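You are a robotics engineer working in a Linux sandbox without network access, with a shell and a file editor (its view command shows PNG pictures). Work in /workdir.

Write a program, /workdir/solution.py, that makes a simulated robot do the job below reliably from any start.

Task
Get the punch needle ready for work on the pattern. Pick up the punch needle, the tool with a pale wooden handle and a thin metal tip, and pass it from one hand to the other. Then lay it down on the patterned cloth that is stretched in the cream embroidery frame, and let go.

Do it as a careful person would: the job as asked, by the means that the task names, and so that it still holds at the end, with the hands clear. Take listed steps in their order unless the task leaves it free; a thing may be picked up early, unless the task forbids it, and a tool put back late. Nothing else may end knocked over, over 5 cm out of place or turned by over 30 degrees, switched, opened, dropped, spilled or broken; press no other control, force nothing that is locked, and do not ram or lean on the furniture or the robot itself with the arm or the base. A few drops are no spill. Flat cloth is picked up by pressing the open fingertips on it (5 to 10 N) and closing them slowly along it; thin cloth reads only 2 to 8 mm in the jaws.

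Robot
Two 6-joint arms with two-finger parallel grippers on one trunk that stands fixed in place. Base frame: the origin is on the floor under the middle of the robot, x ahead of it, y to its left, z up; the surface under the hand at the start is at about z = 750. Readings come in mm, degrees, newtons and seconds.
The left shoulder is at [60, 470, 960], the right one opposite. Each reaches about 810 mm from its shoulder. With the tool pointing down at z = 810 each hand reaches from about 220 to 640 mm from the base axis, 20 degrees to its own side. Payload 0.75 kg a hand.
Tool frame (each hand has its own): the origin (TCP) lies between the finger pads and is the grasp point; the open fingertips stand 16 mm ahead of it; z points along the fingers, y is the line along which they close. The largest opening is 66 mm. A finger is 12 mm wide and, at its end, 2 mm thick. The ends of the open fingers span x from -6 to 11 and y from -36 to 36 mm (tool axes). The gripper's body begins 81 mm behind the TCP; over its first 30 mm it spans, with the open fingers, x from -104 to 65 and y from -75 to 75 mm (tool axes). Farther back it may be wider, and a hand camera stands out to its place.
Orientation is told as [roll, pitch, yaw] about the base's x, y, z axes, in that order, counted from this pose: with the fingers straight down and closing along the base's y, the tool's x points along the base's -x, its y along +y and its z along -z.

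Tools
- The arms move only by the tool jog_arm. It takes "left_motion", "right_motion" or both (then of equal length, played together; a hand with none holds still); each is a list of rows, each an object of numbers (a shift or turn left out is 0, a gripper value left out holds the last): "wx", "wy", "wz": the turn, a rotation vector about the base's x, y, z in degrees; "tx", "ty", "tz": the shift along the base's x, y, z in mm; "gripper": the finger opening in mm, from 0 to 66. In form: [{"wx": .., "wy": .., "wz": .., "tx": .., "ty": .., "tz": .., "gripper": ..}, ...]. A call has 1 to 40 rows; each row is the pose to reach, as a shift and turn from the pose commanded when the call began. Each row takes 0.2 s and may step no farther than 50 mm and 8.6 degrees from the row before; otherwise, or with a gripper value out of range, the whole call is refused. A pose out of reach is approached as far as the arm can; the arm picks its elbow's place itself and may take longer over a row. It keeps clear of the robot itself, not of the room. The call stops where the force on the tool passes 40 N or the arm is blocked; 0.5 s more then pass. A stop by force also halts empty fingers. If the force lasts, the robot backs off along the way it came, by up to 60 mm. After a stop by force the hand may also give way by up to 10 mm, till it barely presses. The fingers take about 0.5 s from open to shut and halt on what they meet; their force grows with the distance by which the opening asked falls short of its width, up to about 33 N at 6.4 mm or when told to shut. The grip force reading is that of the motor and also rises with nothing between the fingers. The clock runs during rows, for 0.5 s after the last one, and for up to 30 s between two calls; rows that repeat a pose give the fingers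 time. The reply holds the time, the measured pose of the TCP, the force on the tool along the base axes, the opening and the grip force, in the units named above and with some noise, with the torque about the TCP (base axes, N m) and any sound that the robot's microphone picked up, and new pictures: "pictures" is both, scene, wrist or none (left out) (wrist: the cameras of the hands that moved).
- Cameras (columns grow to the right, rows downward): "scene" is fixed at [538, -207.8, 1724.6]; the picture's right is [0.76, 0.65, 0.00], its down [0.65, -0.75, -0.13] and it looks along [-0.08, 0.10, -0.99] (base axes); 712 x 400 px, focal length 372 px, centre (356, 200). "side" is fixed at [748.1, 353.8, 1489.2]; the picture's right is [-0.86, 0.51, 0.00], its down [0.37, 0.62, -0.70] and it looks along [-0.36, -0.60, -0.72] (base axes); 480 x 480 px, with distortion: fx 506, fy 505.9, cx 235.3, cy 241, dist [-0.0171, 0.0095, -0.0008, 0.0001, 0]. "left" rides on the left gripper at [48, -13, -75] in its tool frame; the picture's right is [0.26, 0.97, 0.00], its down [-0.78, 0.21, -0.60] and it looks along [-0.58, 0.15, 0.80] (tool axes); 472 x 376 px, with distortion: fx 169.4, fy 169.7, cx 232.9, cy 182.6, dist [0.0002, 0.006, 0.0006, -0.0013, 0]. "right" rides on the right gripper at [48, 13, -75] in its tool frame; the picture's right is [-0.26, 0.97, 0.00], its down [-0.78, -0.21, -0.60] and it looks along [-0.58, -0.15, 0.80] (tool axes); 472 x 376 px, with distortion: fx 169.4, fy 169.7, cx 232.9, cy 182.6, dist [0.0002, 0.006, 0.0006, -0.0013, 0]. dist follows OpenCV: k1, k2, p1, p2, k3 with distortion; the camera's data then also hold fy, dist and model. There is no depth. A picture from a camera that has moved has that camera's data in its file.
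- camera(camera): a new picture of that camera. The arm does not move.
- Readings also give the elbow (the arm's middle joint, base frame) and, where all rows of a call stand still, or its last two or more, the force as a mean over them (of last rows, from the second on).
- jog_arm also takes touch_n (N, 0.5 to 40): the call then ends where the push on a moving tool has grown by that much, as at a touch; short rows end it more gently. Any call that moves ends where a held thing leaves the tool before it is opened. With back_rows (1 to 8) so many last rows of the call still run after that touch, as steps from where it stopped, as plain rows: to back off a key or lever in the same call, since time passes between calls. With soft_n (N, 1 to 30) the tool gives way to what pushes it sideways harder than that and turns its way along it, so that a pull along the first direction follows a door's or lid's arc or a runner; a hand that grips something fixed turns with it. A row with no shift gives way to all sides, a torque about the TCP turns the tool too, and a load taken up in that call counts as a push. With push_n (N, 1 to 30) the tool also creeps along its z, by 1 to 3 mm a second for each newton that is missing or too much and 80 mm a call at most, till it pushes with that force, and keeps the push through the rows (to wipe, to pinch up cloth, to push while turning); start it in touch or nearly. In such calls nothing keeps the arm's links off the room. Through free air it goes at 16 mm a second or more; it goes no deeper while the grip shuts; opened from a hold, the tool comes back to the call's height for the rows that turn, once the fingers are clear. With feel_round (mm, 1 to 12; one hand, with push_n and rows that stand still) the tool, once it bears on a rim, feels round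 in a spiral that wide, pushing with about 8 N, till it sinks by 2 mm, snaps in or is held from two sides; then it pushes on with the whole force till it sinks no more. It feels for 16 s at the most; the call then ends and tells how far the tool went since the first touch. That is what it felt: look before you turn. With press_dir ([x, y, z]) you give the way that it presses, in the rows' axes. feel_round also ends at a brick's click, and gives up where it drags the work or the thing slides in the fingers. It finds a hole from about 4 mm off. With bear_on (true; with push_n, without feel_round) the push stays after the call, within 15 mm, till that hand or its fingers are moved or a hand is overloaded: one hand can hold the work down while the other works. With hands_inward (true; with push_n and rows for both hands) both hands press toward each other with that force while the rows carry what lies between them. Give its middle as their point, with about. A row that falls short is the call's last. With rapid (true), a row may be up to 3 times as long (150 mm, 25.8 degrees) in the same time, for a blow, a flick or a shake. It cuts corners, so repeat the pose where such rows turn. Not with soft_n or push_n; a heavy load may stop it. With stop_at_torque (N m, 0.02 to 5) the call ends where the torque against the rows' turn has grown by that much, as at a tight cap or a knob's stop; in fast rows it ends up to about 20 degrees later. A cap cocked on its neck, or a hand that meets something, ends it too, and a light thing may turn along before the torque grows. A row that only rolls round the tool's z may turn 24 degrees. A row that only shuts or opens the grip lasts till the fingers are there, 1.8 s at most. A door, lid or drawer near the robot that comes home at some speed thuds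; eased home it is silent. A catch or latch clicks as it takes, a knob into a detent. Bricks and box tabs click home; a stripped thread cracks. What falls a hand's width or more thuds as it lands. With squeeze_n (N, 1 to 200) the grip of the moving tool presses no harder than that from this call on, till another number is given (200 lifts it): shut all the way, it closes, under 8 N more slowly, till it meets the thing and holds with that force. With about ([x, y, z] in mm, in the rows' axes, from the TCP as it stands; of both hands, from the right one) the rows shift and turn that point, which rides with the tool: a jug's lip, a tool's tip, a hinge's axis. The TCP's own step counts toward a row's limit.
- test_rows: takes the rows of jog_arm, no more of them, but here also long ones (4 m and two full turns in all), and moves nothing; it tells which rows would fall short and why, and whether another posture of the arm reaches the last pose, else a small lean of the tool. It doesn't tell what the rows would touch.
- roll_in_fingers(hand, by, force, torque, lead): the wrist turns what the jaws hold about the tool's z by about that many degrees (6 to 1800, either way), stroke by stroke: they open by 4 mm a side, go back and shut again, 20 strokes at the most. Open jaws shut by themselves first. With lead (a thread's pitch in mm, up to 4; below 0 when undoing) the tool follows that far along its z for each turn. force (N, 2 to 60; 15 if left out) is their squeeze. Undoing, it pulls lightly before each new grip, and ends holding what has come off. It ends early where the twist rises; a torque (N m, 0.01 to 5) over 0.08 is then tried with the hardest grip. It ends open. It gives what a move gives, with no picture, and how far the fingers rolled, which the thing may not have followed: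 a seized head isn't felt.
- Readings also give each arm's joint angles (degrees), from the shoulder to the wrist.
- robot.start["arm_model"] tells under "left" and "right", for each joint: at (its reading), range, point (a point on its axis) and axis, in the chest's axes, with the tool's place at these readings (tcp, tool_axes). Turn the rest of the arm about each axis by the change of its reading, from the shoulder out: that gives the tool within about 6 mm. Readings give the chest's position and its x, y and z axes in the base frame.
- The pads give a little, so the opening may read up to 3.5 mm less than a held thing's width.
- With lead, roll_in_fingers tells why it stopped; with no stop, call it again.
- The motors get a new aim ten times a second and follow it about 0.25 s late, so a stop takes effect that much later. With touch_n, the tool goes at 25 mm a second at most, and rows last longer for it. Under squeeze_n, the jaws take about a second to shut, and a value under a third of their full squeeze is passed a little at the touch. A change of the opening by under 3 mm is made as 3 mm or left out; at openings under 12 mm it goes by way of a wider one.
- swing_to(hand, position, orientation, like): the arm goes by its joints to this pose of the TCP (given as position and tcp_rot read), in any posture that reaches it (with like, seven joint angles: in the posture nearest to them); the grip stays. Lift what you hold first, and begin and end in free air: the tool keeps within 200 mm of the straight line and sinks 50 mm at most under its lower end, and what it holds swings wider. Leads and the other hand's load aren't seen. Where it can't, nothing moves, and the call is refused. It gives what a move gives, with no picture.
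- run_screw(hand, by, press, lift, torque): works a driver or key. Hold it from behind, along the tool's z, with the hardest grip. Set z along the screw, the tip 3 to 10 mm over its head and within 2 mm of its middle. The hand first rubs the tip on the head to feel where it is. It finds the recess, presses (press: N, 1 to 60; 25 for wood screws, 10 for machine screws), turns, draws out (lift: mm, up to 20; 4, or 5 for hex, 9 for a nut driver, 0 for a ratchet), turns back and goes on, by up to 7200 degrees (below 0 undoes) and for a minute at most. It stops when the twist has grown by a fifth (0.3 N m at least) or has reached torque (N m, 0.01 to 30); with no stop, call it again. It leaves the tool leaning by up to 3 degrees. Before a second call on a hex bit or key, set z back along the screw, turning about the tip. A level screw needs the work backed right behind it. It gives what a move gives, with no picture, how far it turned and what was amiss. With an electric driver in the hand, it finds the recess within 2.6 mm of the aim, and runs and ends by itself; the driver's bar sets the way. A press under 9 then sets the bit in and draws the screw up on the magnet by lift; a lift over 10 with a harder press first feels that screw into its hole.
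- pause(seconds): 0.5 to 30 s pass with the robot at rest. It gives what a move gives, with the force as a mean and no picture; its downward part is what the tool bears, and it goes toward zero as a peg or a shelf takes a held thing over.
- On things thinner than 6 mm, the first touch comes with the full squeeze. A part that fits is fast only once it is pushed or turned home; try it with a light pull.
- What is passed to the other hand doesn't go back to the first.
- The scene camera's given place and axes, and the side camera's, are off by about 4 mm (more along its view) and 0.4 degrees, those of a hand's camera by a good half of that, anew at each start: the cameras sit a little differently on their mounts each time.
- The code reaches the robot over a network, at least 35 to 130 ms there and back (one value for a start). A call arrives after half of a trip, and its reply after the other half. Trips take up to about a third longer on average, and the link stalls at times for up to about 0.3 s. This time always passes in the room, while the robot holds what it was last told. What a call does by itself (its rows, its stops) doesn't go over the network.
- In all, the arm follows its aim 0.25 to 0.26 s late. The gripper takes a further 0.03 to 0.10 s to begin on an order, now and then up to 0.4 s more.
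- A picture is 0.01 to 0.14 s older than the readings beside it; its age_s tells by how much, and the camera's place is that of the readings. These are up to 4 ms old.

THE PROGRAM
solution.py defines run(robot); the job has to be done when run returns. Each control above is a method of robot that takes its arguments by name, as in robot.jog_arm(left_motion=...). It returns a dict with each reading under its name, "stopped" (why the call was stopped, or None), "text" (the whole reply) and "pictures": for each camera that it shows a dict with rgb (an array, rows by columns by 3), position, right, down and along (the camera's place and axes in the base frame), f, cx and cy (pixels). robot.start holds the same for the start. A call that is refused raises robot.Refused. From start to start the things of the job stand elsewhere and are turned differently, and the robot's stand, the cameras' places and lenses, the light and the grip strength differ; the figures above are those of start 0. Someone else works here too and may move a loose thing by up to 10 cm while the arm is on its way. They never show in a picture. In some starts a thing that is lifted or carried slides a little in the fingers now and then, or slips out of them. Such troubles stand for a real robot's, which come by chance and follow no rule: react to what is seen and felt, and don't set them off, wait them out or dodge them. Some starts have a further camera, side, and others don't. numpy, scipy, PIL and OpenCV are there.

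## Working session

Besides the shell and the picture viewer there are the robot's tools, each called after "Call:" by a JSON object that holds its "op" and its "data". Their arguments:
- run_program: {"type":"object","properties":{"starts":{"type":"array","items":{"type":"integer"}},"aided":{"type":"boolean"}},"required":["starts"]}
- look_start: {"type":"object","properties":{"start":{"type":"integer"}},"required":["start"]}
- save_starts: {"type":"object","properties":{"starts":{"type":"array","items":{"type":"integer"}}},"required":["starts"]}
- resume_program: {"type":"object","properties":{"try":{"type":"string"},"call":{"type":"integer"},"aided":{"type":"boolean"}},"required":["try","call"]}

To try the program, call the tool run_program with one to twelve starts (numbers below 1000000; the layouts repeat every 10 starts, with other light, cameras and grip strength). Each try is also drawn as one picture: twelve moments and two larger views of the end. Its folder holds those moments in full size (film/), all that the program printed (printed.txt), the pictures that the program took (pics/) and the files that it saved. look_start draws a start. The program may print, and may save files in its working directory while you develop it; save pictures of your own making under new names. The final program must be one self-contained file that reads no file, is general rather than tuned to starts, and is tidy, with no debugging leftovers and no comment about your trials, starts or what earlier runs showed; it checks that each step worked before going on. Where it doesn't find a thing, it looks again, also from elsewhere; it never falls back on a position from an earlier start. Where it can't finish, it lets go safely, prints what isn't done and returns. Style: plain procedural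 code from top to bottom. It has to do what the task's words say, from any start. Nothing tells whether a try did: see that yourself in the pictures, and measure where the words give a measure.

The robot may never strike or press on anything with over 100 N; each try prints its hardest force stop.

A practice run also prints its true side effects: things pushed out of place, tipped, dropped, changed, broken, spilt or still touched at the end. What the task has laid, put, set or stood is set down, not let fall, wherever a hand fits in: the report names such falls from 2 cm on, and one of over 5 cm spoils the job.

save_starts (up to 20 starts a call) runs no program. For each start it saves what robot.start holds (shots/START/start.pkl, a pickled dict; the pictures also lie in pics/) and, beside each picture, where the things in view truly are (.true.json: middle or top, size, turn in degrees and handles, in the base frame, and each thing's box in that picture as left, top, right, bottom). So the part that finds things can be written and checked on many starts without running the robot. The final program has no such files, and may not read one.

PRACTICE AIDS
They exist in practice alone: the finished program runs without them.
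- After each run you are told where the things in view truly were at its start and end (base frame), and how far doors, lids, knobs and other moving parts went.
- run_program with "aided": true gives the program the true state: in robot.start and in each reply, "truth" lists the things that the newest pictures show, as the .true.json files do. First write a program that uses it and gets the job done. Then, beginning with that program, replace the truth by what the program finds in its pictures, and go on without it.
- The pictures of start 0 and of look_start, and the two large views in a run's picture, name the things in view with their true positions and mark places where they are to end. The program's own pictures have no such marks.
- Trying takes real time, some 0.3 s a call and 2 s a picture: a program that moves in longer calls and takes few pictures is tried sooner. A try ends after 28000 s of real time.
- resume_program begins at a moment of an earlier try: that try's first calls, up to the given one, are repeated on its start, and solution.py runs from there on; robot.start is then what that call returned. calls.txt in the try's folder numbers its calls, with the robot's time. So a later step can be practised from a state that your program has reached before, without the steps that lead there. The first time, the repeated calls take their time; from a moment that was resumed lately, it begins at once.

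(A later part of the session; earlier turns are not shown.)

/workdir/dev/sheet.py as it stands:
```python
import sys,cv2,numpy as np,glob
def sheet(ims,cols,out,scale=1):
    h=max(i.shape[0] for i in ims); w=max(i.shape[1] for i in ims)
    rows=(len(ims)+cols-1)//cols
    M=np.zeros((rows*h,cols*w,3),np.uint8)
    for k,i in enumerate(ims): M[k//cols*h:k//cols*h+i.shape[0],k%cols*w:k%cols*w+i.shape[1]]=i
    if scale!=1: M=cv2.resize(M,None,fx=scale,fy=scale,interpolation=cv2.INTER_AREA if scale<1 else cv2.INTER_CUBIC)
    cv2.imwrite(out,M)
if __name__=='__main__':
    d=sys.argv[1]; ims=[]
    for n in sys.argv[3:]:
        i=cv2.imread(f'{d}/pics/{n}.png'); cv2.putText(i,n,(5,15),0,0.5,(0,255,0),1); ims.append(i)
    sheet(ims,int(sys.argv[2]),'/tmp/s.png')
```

Call:
{"op": "run_program", "data": {"starts": [41000,52111,63222,74333,85444,96555,107666,218777,329888,430999,541010,652121]}}

```text
start 41000: the program ran to its end; ended at 96 s after 52 calls; force stops 0; side effects: none; picture: runs/022_start41000/film.png
truly, at the start (base frame, mm): punch needle middle [496.0, 45.0, 764.0], turned 151.0 degrees; stretched cloth top [553.0, -264.0, 810.0], turned -90.0 degrees; white yarn middle [556.0, 263.0, 753.0]; embroidery frame middle [555.0, -270.0, 787.0], turned -90.0 degrees; marker pen middle [720.0, 69.0, 759.0], turned -90.0 degrees; pen pot middle [440.0, 475.0, 799.0], turned -90.0 degrees
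truly, at the end (base frame, mm): punch needle middle [546.0, -274.0, 824.0], turned -136.0 degrees; stretched cloth top [553.0, -264.0, 810.0], turned -90.0 degrees; embroidery frame middle [555.0, -270.0, 787.0], turned -90.0 degrees; pen pot middle [440.0, 475.0, 799.0], turned -90.0 degrees; white yarn middle [556.0, 263.0, 753.0]; dial middle [580.0, 475.0, 798.0], turned to 0.0 degrees (shut 0.0, open 355.0); kitchen timer middle [580.0, 475.0, 767.0], turned -70.0 degrees; yarn skein middle [755.0, 255.0, 798.0], turned -90.0 degrees
truly, parts that move: dial turns from 0 (shut) to 355 (open) degrees: 0 at the start, 0 to 0 on the way, 0 at the end
Done: the needle was passed from hand to hand and lies on the pattern.

start 52111: the program ran to its end; ended at 92 s after 55 calls; force stops 0; side effects: none; picture: runs/022_start52111/film.png
truly, at the start (base frame, mm): punch needle middle [530.0, 60.0, 764.0], turned -46.0 degrees; stretched cloth top [553.0, -314.0, 810.0], turned -90.0 degrees; embroidery frame middle [555.0, -321.0, 787.0], turned -90.0 degrees; white yarn middle [556.0, 213.0, 753.0]; pen pot middle [440.0, 425.0, 799.0], turned -90.0 degrees; marker pen middle [720.0, 19.0, 759.0], turned -90.0 degrees
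truly, at the end (base frame, mm): punch needle middle [547.0, -318.0, 824.0], turned 12.0 degrees; stretched cloth top [553.0, -315.0, 810.0], turned -90.0 degrees; pen pot middle [440.0, 425.0, 799.0], turned -90.0 degrees; embroidery frame middle [555.0, -321.0, 787.0], turned -90.0 degrees; dial middle [580.0, 425.0, 798.0], turned to 0.0 degrees (shut 0.0, open 355.0); white yarn middle [556.0, 213.0, 753.0]; kitchen timer middle [580.0, 425.0, 767.0], turned -70.0 degrees; yarn skein middle [755.0, 205.0, 798.0], turned -90.0 degrees
truly, parts that move: dial turns from 0 (shut) to 355 (open) degrees: 0 at the start, 0 to 0 on the way, 0 at the end
Done: the needle was passed from hand to hand and lies on the pattern.

start 63222: the program ran to its end; ended at 94 s after 54 calls; force stops 0; side effects: none; picture: runs/022_start63222/film.png
truly, at the start (base frame, mm): punch needle middle [552.0, 162.0, 764.0], turned 34.0 degrees; stretched cloth top [553.0, -314.0, 810.0], turned -90.0 degrees; embroidery frame middle [555.0, -321.0, 787.0], turned -90.0 degrees; pen pot middle [440.0, 425.0, 799.0], turned -90.0 degrees; dial middle [580.0, 425.0, 798.0], turned to 0.0 degrees (shut 0.0, open 355.0); kitchen timer middle [580.0, 425.0, 767.0], turned -70.0 degrees
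truly, at the end (base frame, mm): punch needle middle [550.0, -331.0, 824.0], turned 12.0 degrees; stretched cloth top [553.0, -315.0, 810.0], turned -90.0 degrees; pen pot middle [440.0, 425.0, 799.0], turned -90.0 degrees; embroidery frame middle [555.0, -321.0, 787.0], turned -90.0 degrees; dial middle [580.0, 425.0, 798.0], turned to 0.0 degrees (shut 0.0, open 355.0); white yarn middle [556.0, 213.0, 753.0]; kitchen timer middle [580.0, 425.0, 767.0], turned -70.0 degrees; yarn skein middle [755.0, 205.0, 798.0], turned -90.0 degrees
truly, parts that move: dial turns from 0 (shut) to 355 (open) degrees: 0 at the start, 0 to 0 on the way, 0 at the end
Done: the needle was passed from hand to hand and lies on the pattern.

start 74333: the program ran to its end; ended at 91 s after 54 calls; force stops 0; side effects: none; picture: runs/022_start74333/film.png
truly, at the start (base frame, mm): punch needle middle [431.0, 109.0, 764.0], turned -82.0 degrees; stretched cloth top [503.0, -264.0, 810.0], turned -90.0 degrees; embroidery frame middle [505.0, -271.0, 787.0], turned -90.0 degrees; white yarn middle [506.0, 263.0, 753.0]; marker pen middle [670.0, 69.0, 759.0], turned -90.0 degrees
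truly, at the end (base frame, mm): punch needle middle [509.0, -269.0, 824.0], turned 32.0 degrees; stretched cloth top [503.0, -264.0, 810.0], turned -90.0 degrees; embroidery frame middle [505.0, -271.0, 787.0], turned -90.0 degrees; pen pot middle [390.0, 475.0, 799.0], turned -90.0 degrees; white yarn middle [506.0, 263.0, 753.0]; yarn skein middle [705.0, 255.0, 798.0], turned -90.0 degrees
truly, parts that move: dial turns from 0 (shut) to 355 (open) degrees: 0 at the start, 0 to 0 on the way, 0 at the end
Done: the needle was passed from hand to hand and lies on the pattern.

start 85444: the program ran to its end; ended at 96 s after 54 calls; force stops 0; side effects: none; picture: runs/022_start85444/film.png
truly, at the start (base frame, mm): punch needle middle [395.0, 64.0, 764.0], turned 114.0 degrees; stretched cloth top [553.0, -264.0, 810.0], turned -90.0 degrees; embroidery frame middle [555.0, -270.0, 787.0], turned -90.0 degrees; white yarn middle [556.0, 263.0, 753.0]
truly, at the end (base frame, mm): punch needle middle [569.0, -272.0, 824.0], turned -114.0 degrees; stretched cloth top [552.0, -264.0, 810.0], turned -90.0 degrees; embroidery frame middle [555.0, -270.0, 787.0], turned -90.0 degrees; pen pot middle [440.0, 475.0, 799.0], turned -90.0 degrees; white yarn middle [556.0, 263.0, 753.0]; dial middle [580.0, 475.0, 798.0], turned to 0.0 degrees (shut 0.0, open 355.0); kitchen timer middle [580.0, 475.0, 767.0], turned -70.0 degrees
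truly, parts that move: dial turns from 0 (shut) to 355 (open) degrees: 0 at the start, 0 to 0 on the way, 0 at the end
Done: the needle was passed from hand to hand and lies on the pattern.

start 96555: the program ran to its end; ended at 97 s after 54 calls; force stops 0; side effects: none; picture: runs/022_start96555/film.png
truly, at the start (base frame, mm): punch needle middle [475.0, 116.0, 764.0], turned -165.0 degrees; stretched cloth top [553.0, -314.0, 810.0], turned -90.0 degrees; embroidery frame middle [555.0, -320.0, 787.0], turned -90.0 degrees; white yarn middle [556.0, 213.0, 753.0]; pen pot middle [440.0, 425.0, 799.0], turned -90.0 degrees
truly, at the end (base frame, mm): punch needle middle [558.0, -318.0, 824.0], turned -167.0 degrees; stretched cloth top [553.0, -314.0, 810.0], turned -90.0 degrees; pen pot middle [440.0, 425.0, 799.0], turned -90.0 degrees; embroidery frame middle [555.0, -320.0, 787.0], turned -90.0 degrees; dial middle [580.0, 425.0, 798.0], turned to 0.0 degrees (shut 0.0, open 355.0); white yarn middle [556.0, 213.0, 753.0]; kitchen timer middle [580.0, 425.0, 767.0], turned -70.0 degrees; yarn skein middle [755.0, 205.0, 798.0], turned -90.0 degrees
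truly, parts that move: dial turns from 0 (shut) to 355 (open) degrees: 0 at the start, 0 to 0 on the way, 0 at the end
Done: the needle was passed from hand to hand and lies on the pattern.

start 107666: the program ran to its end; ended at 100 s after 57 calls; force stops 0; side effects: none; picture: runs/022_start107666/film.png
truly, at the start (base frame, mm): punch needle middle [431.0, 126.0, 764.0], turned 160.0 degrees; stretched cloth top [503.0, -314.0, 810.0], turned -90.0 degrees; white yarn middle [506.0, 213.0, 753.0]; embroidery frame middle [505.0, -321.0, 787.0], turned -90.0 degrees; pen pot middle [390.0, 425.0, 799.0], turned -90.0 degrees; marker pen middle [670.0, 19.0, 759.0], turned -90.0 degrees; dial middle [530.0, 425.0, 798.0], turned to 0.0 degrees (shut 0.0, open 355.0); yarn skein middle [705.0, 205.0, 798.0], turned -90.0 degrees
truly, at the end (base frame, mm): punch needle middle [509.0, -328.0, 824.0], turned -164.0 degrees; stretched cloth top [503.0, -314.0, 810.0], turned -90.0 degrees; pen pot middle [390.0, 425.0, 799.0], turned -90.0 degrees; embroidery frame middle [505.0, -321.0, 787.0], turned -90.0 degrees; dial middle [530.0, 425.0, 798.0], turned to 0.0 degrees (shut 0.0, open 355.0); white yarn middle [506.0, 213.0, 753.0]; kitchen timer middle [530.0, 425.0, 767.0], turned -70.0 degrees; yarn skein middle [705.0, 205.0, 798.0], turned -90.0 degrees; lint roller middle [700.0, 425.0, 776.0], turned -6.0 degrees
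truly, parts that move: dial turns from 0 (shut) to 355 (open) degrees: 0 at the start, 0 to 0 on the way, 0 at the end
Done: the needle was passed from hand to hand and lies on the pattern.

start 218777: the program ran to its end; ended at 94 s after 56 calls; force stops 0; side effects: none; picture: runs/022_start218777/film.png
truly, at the start (base frame, mm): punch needle middle [444.0, 141.0, 764.0], turned 165.0 degrees; stretched cloth top [503.0, -264.0, 810.0], turned -90.0 degrees; embroidery frame middle [505.0, -270.0, 787.0], turned -90.0 degrees; white yarn middle [506.0, 263.0, 753.0]
truly, at the end (base frame, mm): punch needle middle [511.0, -270.0, 824.0], turned -148.0 degrees; stretched cloth top [502.0, -264.0, 810.0], turned -90.0 degrees; embroidery frame middle [505.0, -270.0, 787.0], turned -90.0 degrees; pen pot middle [390.0, 475.0, 799.0], turned -90.0 degrees; white yarn middle [506.0, 263.0, 753.0]; dial middle [530.0, 475.0, 798.0], turned to 0.0 degrees (shut 0.0, open 355.0); kitchen timer middle [530.0, 475.0, 767.0], turned -70.0 degrees; yarn skein middle [705.0, 255.0, 798.0], turned -90.0 degrees
truly, parts that move: dial turns from 0 (shut) to 355 (open) degrees: 0 at the start, 0 to 0 on the way, 0 at the end
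Done: the needle was passed from hand to hand and lies on the pattern.

start 329888: the program ran to its end; ended at 105 s after 57 calls; force stops 0; side effects: none; picture: runs/022_start329888/film.png
truly, at the start (base frame, mm): punch needle middle [544.0, 135.0, 764.0], turned 92.0 degrees; stretched cloth top [603.0, -265.0, 810.0], turned -90.0 degrees; embroidery frame middle [605.0, -271.0, 787.0], turned -90.0 degrees; white yarn middle [606.0, 263.0, 753.0]
truly, at the end (base frame, mm): punch needle middle [603.0, -267.0, 824.0], turned -117.0 degrees; stretched cloth top [602.0, -264.0, 810.0], turned -90.0 degrees; pen pot middle [490.0, 475.0, 799.0], turned -90.0 degrees; embroidery frame middle [605.0, -271.0, 787.0], turned -90.0 degrees; white yarn middle [606.0, 263.0, 753.0]; dial middle [630.0, 475.0, 798.0], turned to 0.0 degrees (shut 0.0, open 355.0); kitchen timer middle [630.0, 475.0, 767.0], turned -70.0 degrees
truly, parts that move: dial turns from 0 (shut) to 355 (open) degrees: 0 at the start, 0 to 0 on the way, 0 at the end
Done: the needle was passed from hand to hand and lies on the pattern.

start 430999: the program ran to its end; ended at 104 s after 58 calls; force stops 0; side effects: none; picture: runs/022_start430999/film.png
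truly, at the start (base frame, mm): punch needle middle [557.0, 114.0, 764.0], turned 118.0 degrees; stretched cloth top [553.0, -264.0, 810.0], turned -90.0 degrees; embroidery frame middle [555.0, -270.0, 787.0], turned -90.0 degrees; pen pot middle [440.0, 475.0, 799.0], turned -90.0 degrees; dial middle [580.0, 475.0, 798.0], turned to 0.0 degrees (shut 0.0, open 355.0); kitchen timer middle [580.0, 475.0, 767.0], turned -70.0 degrees
truly, at the end (base frame, mm): punch needle middle [556.0, -272.0, 824.0], turned -91.0 degrees; stretched cloth top [552.0, -264.0, 810.0], turned -90.0 degrees; pen pot middle [440.0, 475.0, 799.0], turned -90.0 degrees; embroidery frame middle [554.0, -270.0, 787.0], turned -90.0 degrees; white yarn middle [556.0, 263.0, 753.0]; dial middle [580.0, 475.0, 798.0], turned to 0.0 degrees (shut 0.0, open 355.0); kitchen timer middle [580.0, 475.0, 767.0], turned -70.0 degrees; yarn skein middle [755.0, 255.0, 798.0], turned -90.0 degrees
truly, parts that move: dial turns from 0 (shut) to 355 (open) degrees: 0 at the start, 0 to 0 on the way, 0 at the end
Done: the needle was passed from hand to hand and lies on the pattern.

start 541010: the program ran to its end; ended at 94 s after 56 calls; force stops 0; side effects: none; picture: runs/022_start541010/film.png
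truly, at the start (base frame, mm): punch needle middle [496.0, 45.0, 764.0], turned 151.0 degrees; stretched cloth top [553.0, -264.0, 810.0], turned -90.0 degrees; embroidery frame middle [555.0, -271.0, 787.0], turned -90.0 degrees; white yarn middle [556.0, 263.0, 753.0]; pen pot middle [440.0, 475.0, 799.0], turned -90.0 degrees; marker pen middle [720.0, 69.0, 759.0], turned -90.0 degrees
truly, at the end (base frame, mm): punch needle middle [559.0, -267.0, 824.0], turned 163.0 degrees; stretched cloth top [553.0, -265.0, 810.0], turned -90.0 degrees; embroidery frame middle [555.0, -271.0, 787.0], turned -90.0 degrees; pen pot middle [440.0, 475.0, 799.0], turned -90.0 degrees; white yarn middle [556.0, 263.0, 753.0]; dial middle [580.0, 475.0, 798.0], turned to 0.0 degrees (shut 0.0, open 355.0); kitchen timer middle [580.0, 475.0, 767.0], turned -70.0 degrees; yarn skein middle [755.0, 255.0, 798.0], turned -90.0 degrees
truly, parts that move: dial turns from 0 (shut) to 355 (open) degrees: 0 at the start, 0 to 0 on the way, 0 at the end
Done: the needle was passed from hand to hand and lies on the pattern.

start 652121: the program ran to its end; ended at 93 s after 54 calls; force stops 0; side effects: none; picture: runs/022_start652121/film.png
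truly, at the start (base frame, mm): punch needle middle [530.0, 60.0, 764.0], turned -46.0 degrees; stretched cloth top [553.0, -314.0, 810.0], turned -90.0 degrees; embroidery frame middle [555.0, -321.0, 787.0], turned -90.0 degrees; white yarn middle [556.0, 213.0, 753.0]; pen pot middle [440.0, 425.0, 799.0], turned -90.0 degrees
truly, at the end (base frame, mm): punch needle middle [559.0, -328.0, 824.0], turned 14.0 degrees; stretched cloth top [553.0, -315.0, 810.0], turned -90.0 degrees; pen pot middle [440.0, 425.0, 799.0], turned -90.0 degrees; embroidery frame middle [555.0, -321.0, 787.0], turned -90.0 degrees; white yarn middle [556.0, 213.0, 753.0]
truly, parts that move: dial turns from 0 (shut) to 355 (open) degrees: 0 at the start, 0 to 0 on the way, 0 at the end
Done: the needle was passed from hand to hand and lies on the pattern.
```

```bash
cd /workdir/dev; ls ../runs/022_start41000/film ../runs/022_start41000/pics | tr '\n' ' '; python3 - <<'E'
from common import *
from sheet import sheet
ims=[]
for d in sorted(glob.glob('/workdir/runs/022_*'),key=lambda d:int(d.split('start')[1])):
    R=sorted(glob.glob(d+'/pics/*right.png')); R=[r for r in R if not os.path.basename(r).startswith('000')]
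    S=sorted(glob.glob(d+'/pics/*scene.png'))
    row=[cv2.resize(cv2.imread(f),(200,160)) for f in (R[1],R[2])]+[cv2.resize(cv2.imread(S[-1]),(285,160),interpolation=cv2.INTER_AREA)]
    im=np.hstack(row); cv2.putText(im,d.split('start')[1],(3,14),0,0.5,(0,255,0),1); ims.append(im)
cv2.imwrite('/tmp/final.png',np.vstack([np.hstack(ims[i:i+2]) for i in range(0,12,2)]))
E
```

```text
../runs/022_start41000/film: 00_0s.png 01_3s.png 02_10s.png 03_21s.png 04_35s.png 05_49s.png 06_55s.png 07_63s.png 08_76s.png 09_91s.png 10_96s.png 11_96s.png  ../runs/022_start41000/pics: 000_left.json 000_left.png 000_right.json 000_right.png 000_scene.json 000_scene.png 000_side.json 000_side.png 001_scene.json 001_scene.png 002_side.json 002_side.png 004_scene.json 004_scene.png 007_left.json 007_left.png 009_left.json 009_left.png 012_left.json 012_left.png 023_left.json 023_left.png 027_left.json 027_left.png 030_right.json 030_right.png 032_right.json 032_right.png 041_scene.json 041_scene.png 042_side.json 042_side.png 043_right.json 043_right.png 063_scene.json 063_scene.png 064_side.json 064_side.png 065_scene.json 065_scene.png 
```

View /tmp/final.png

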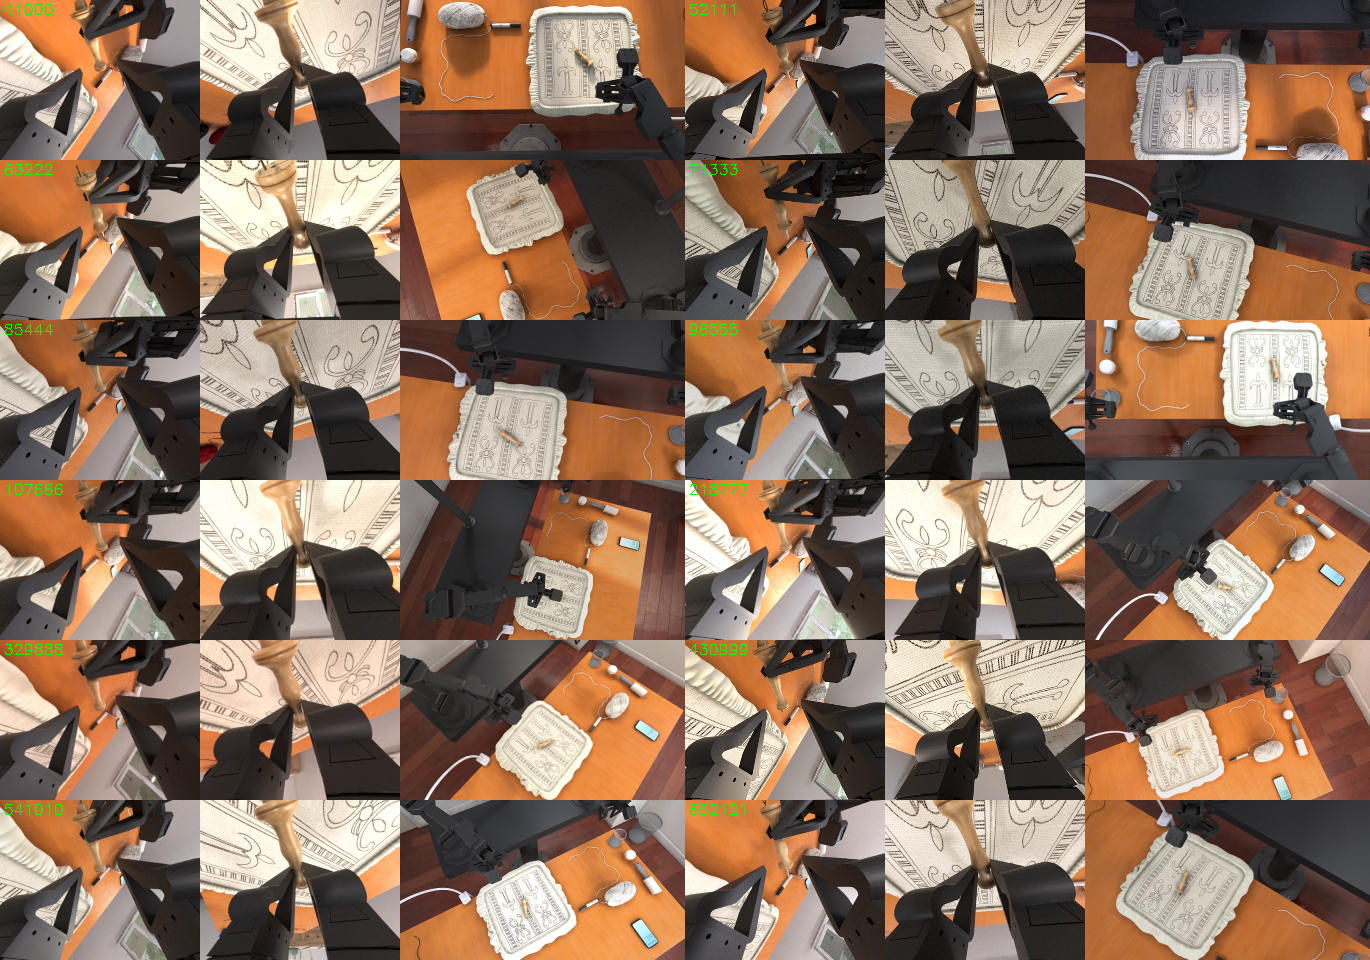

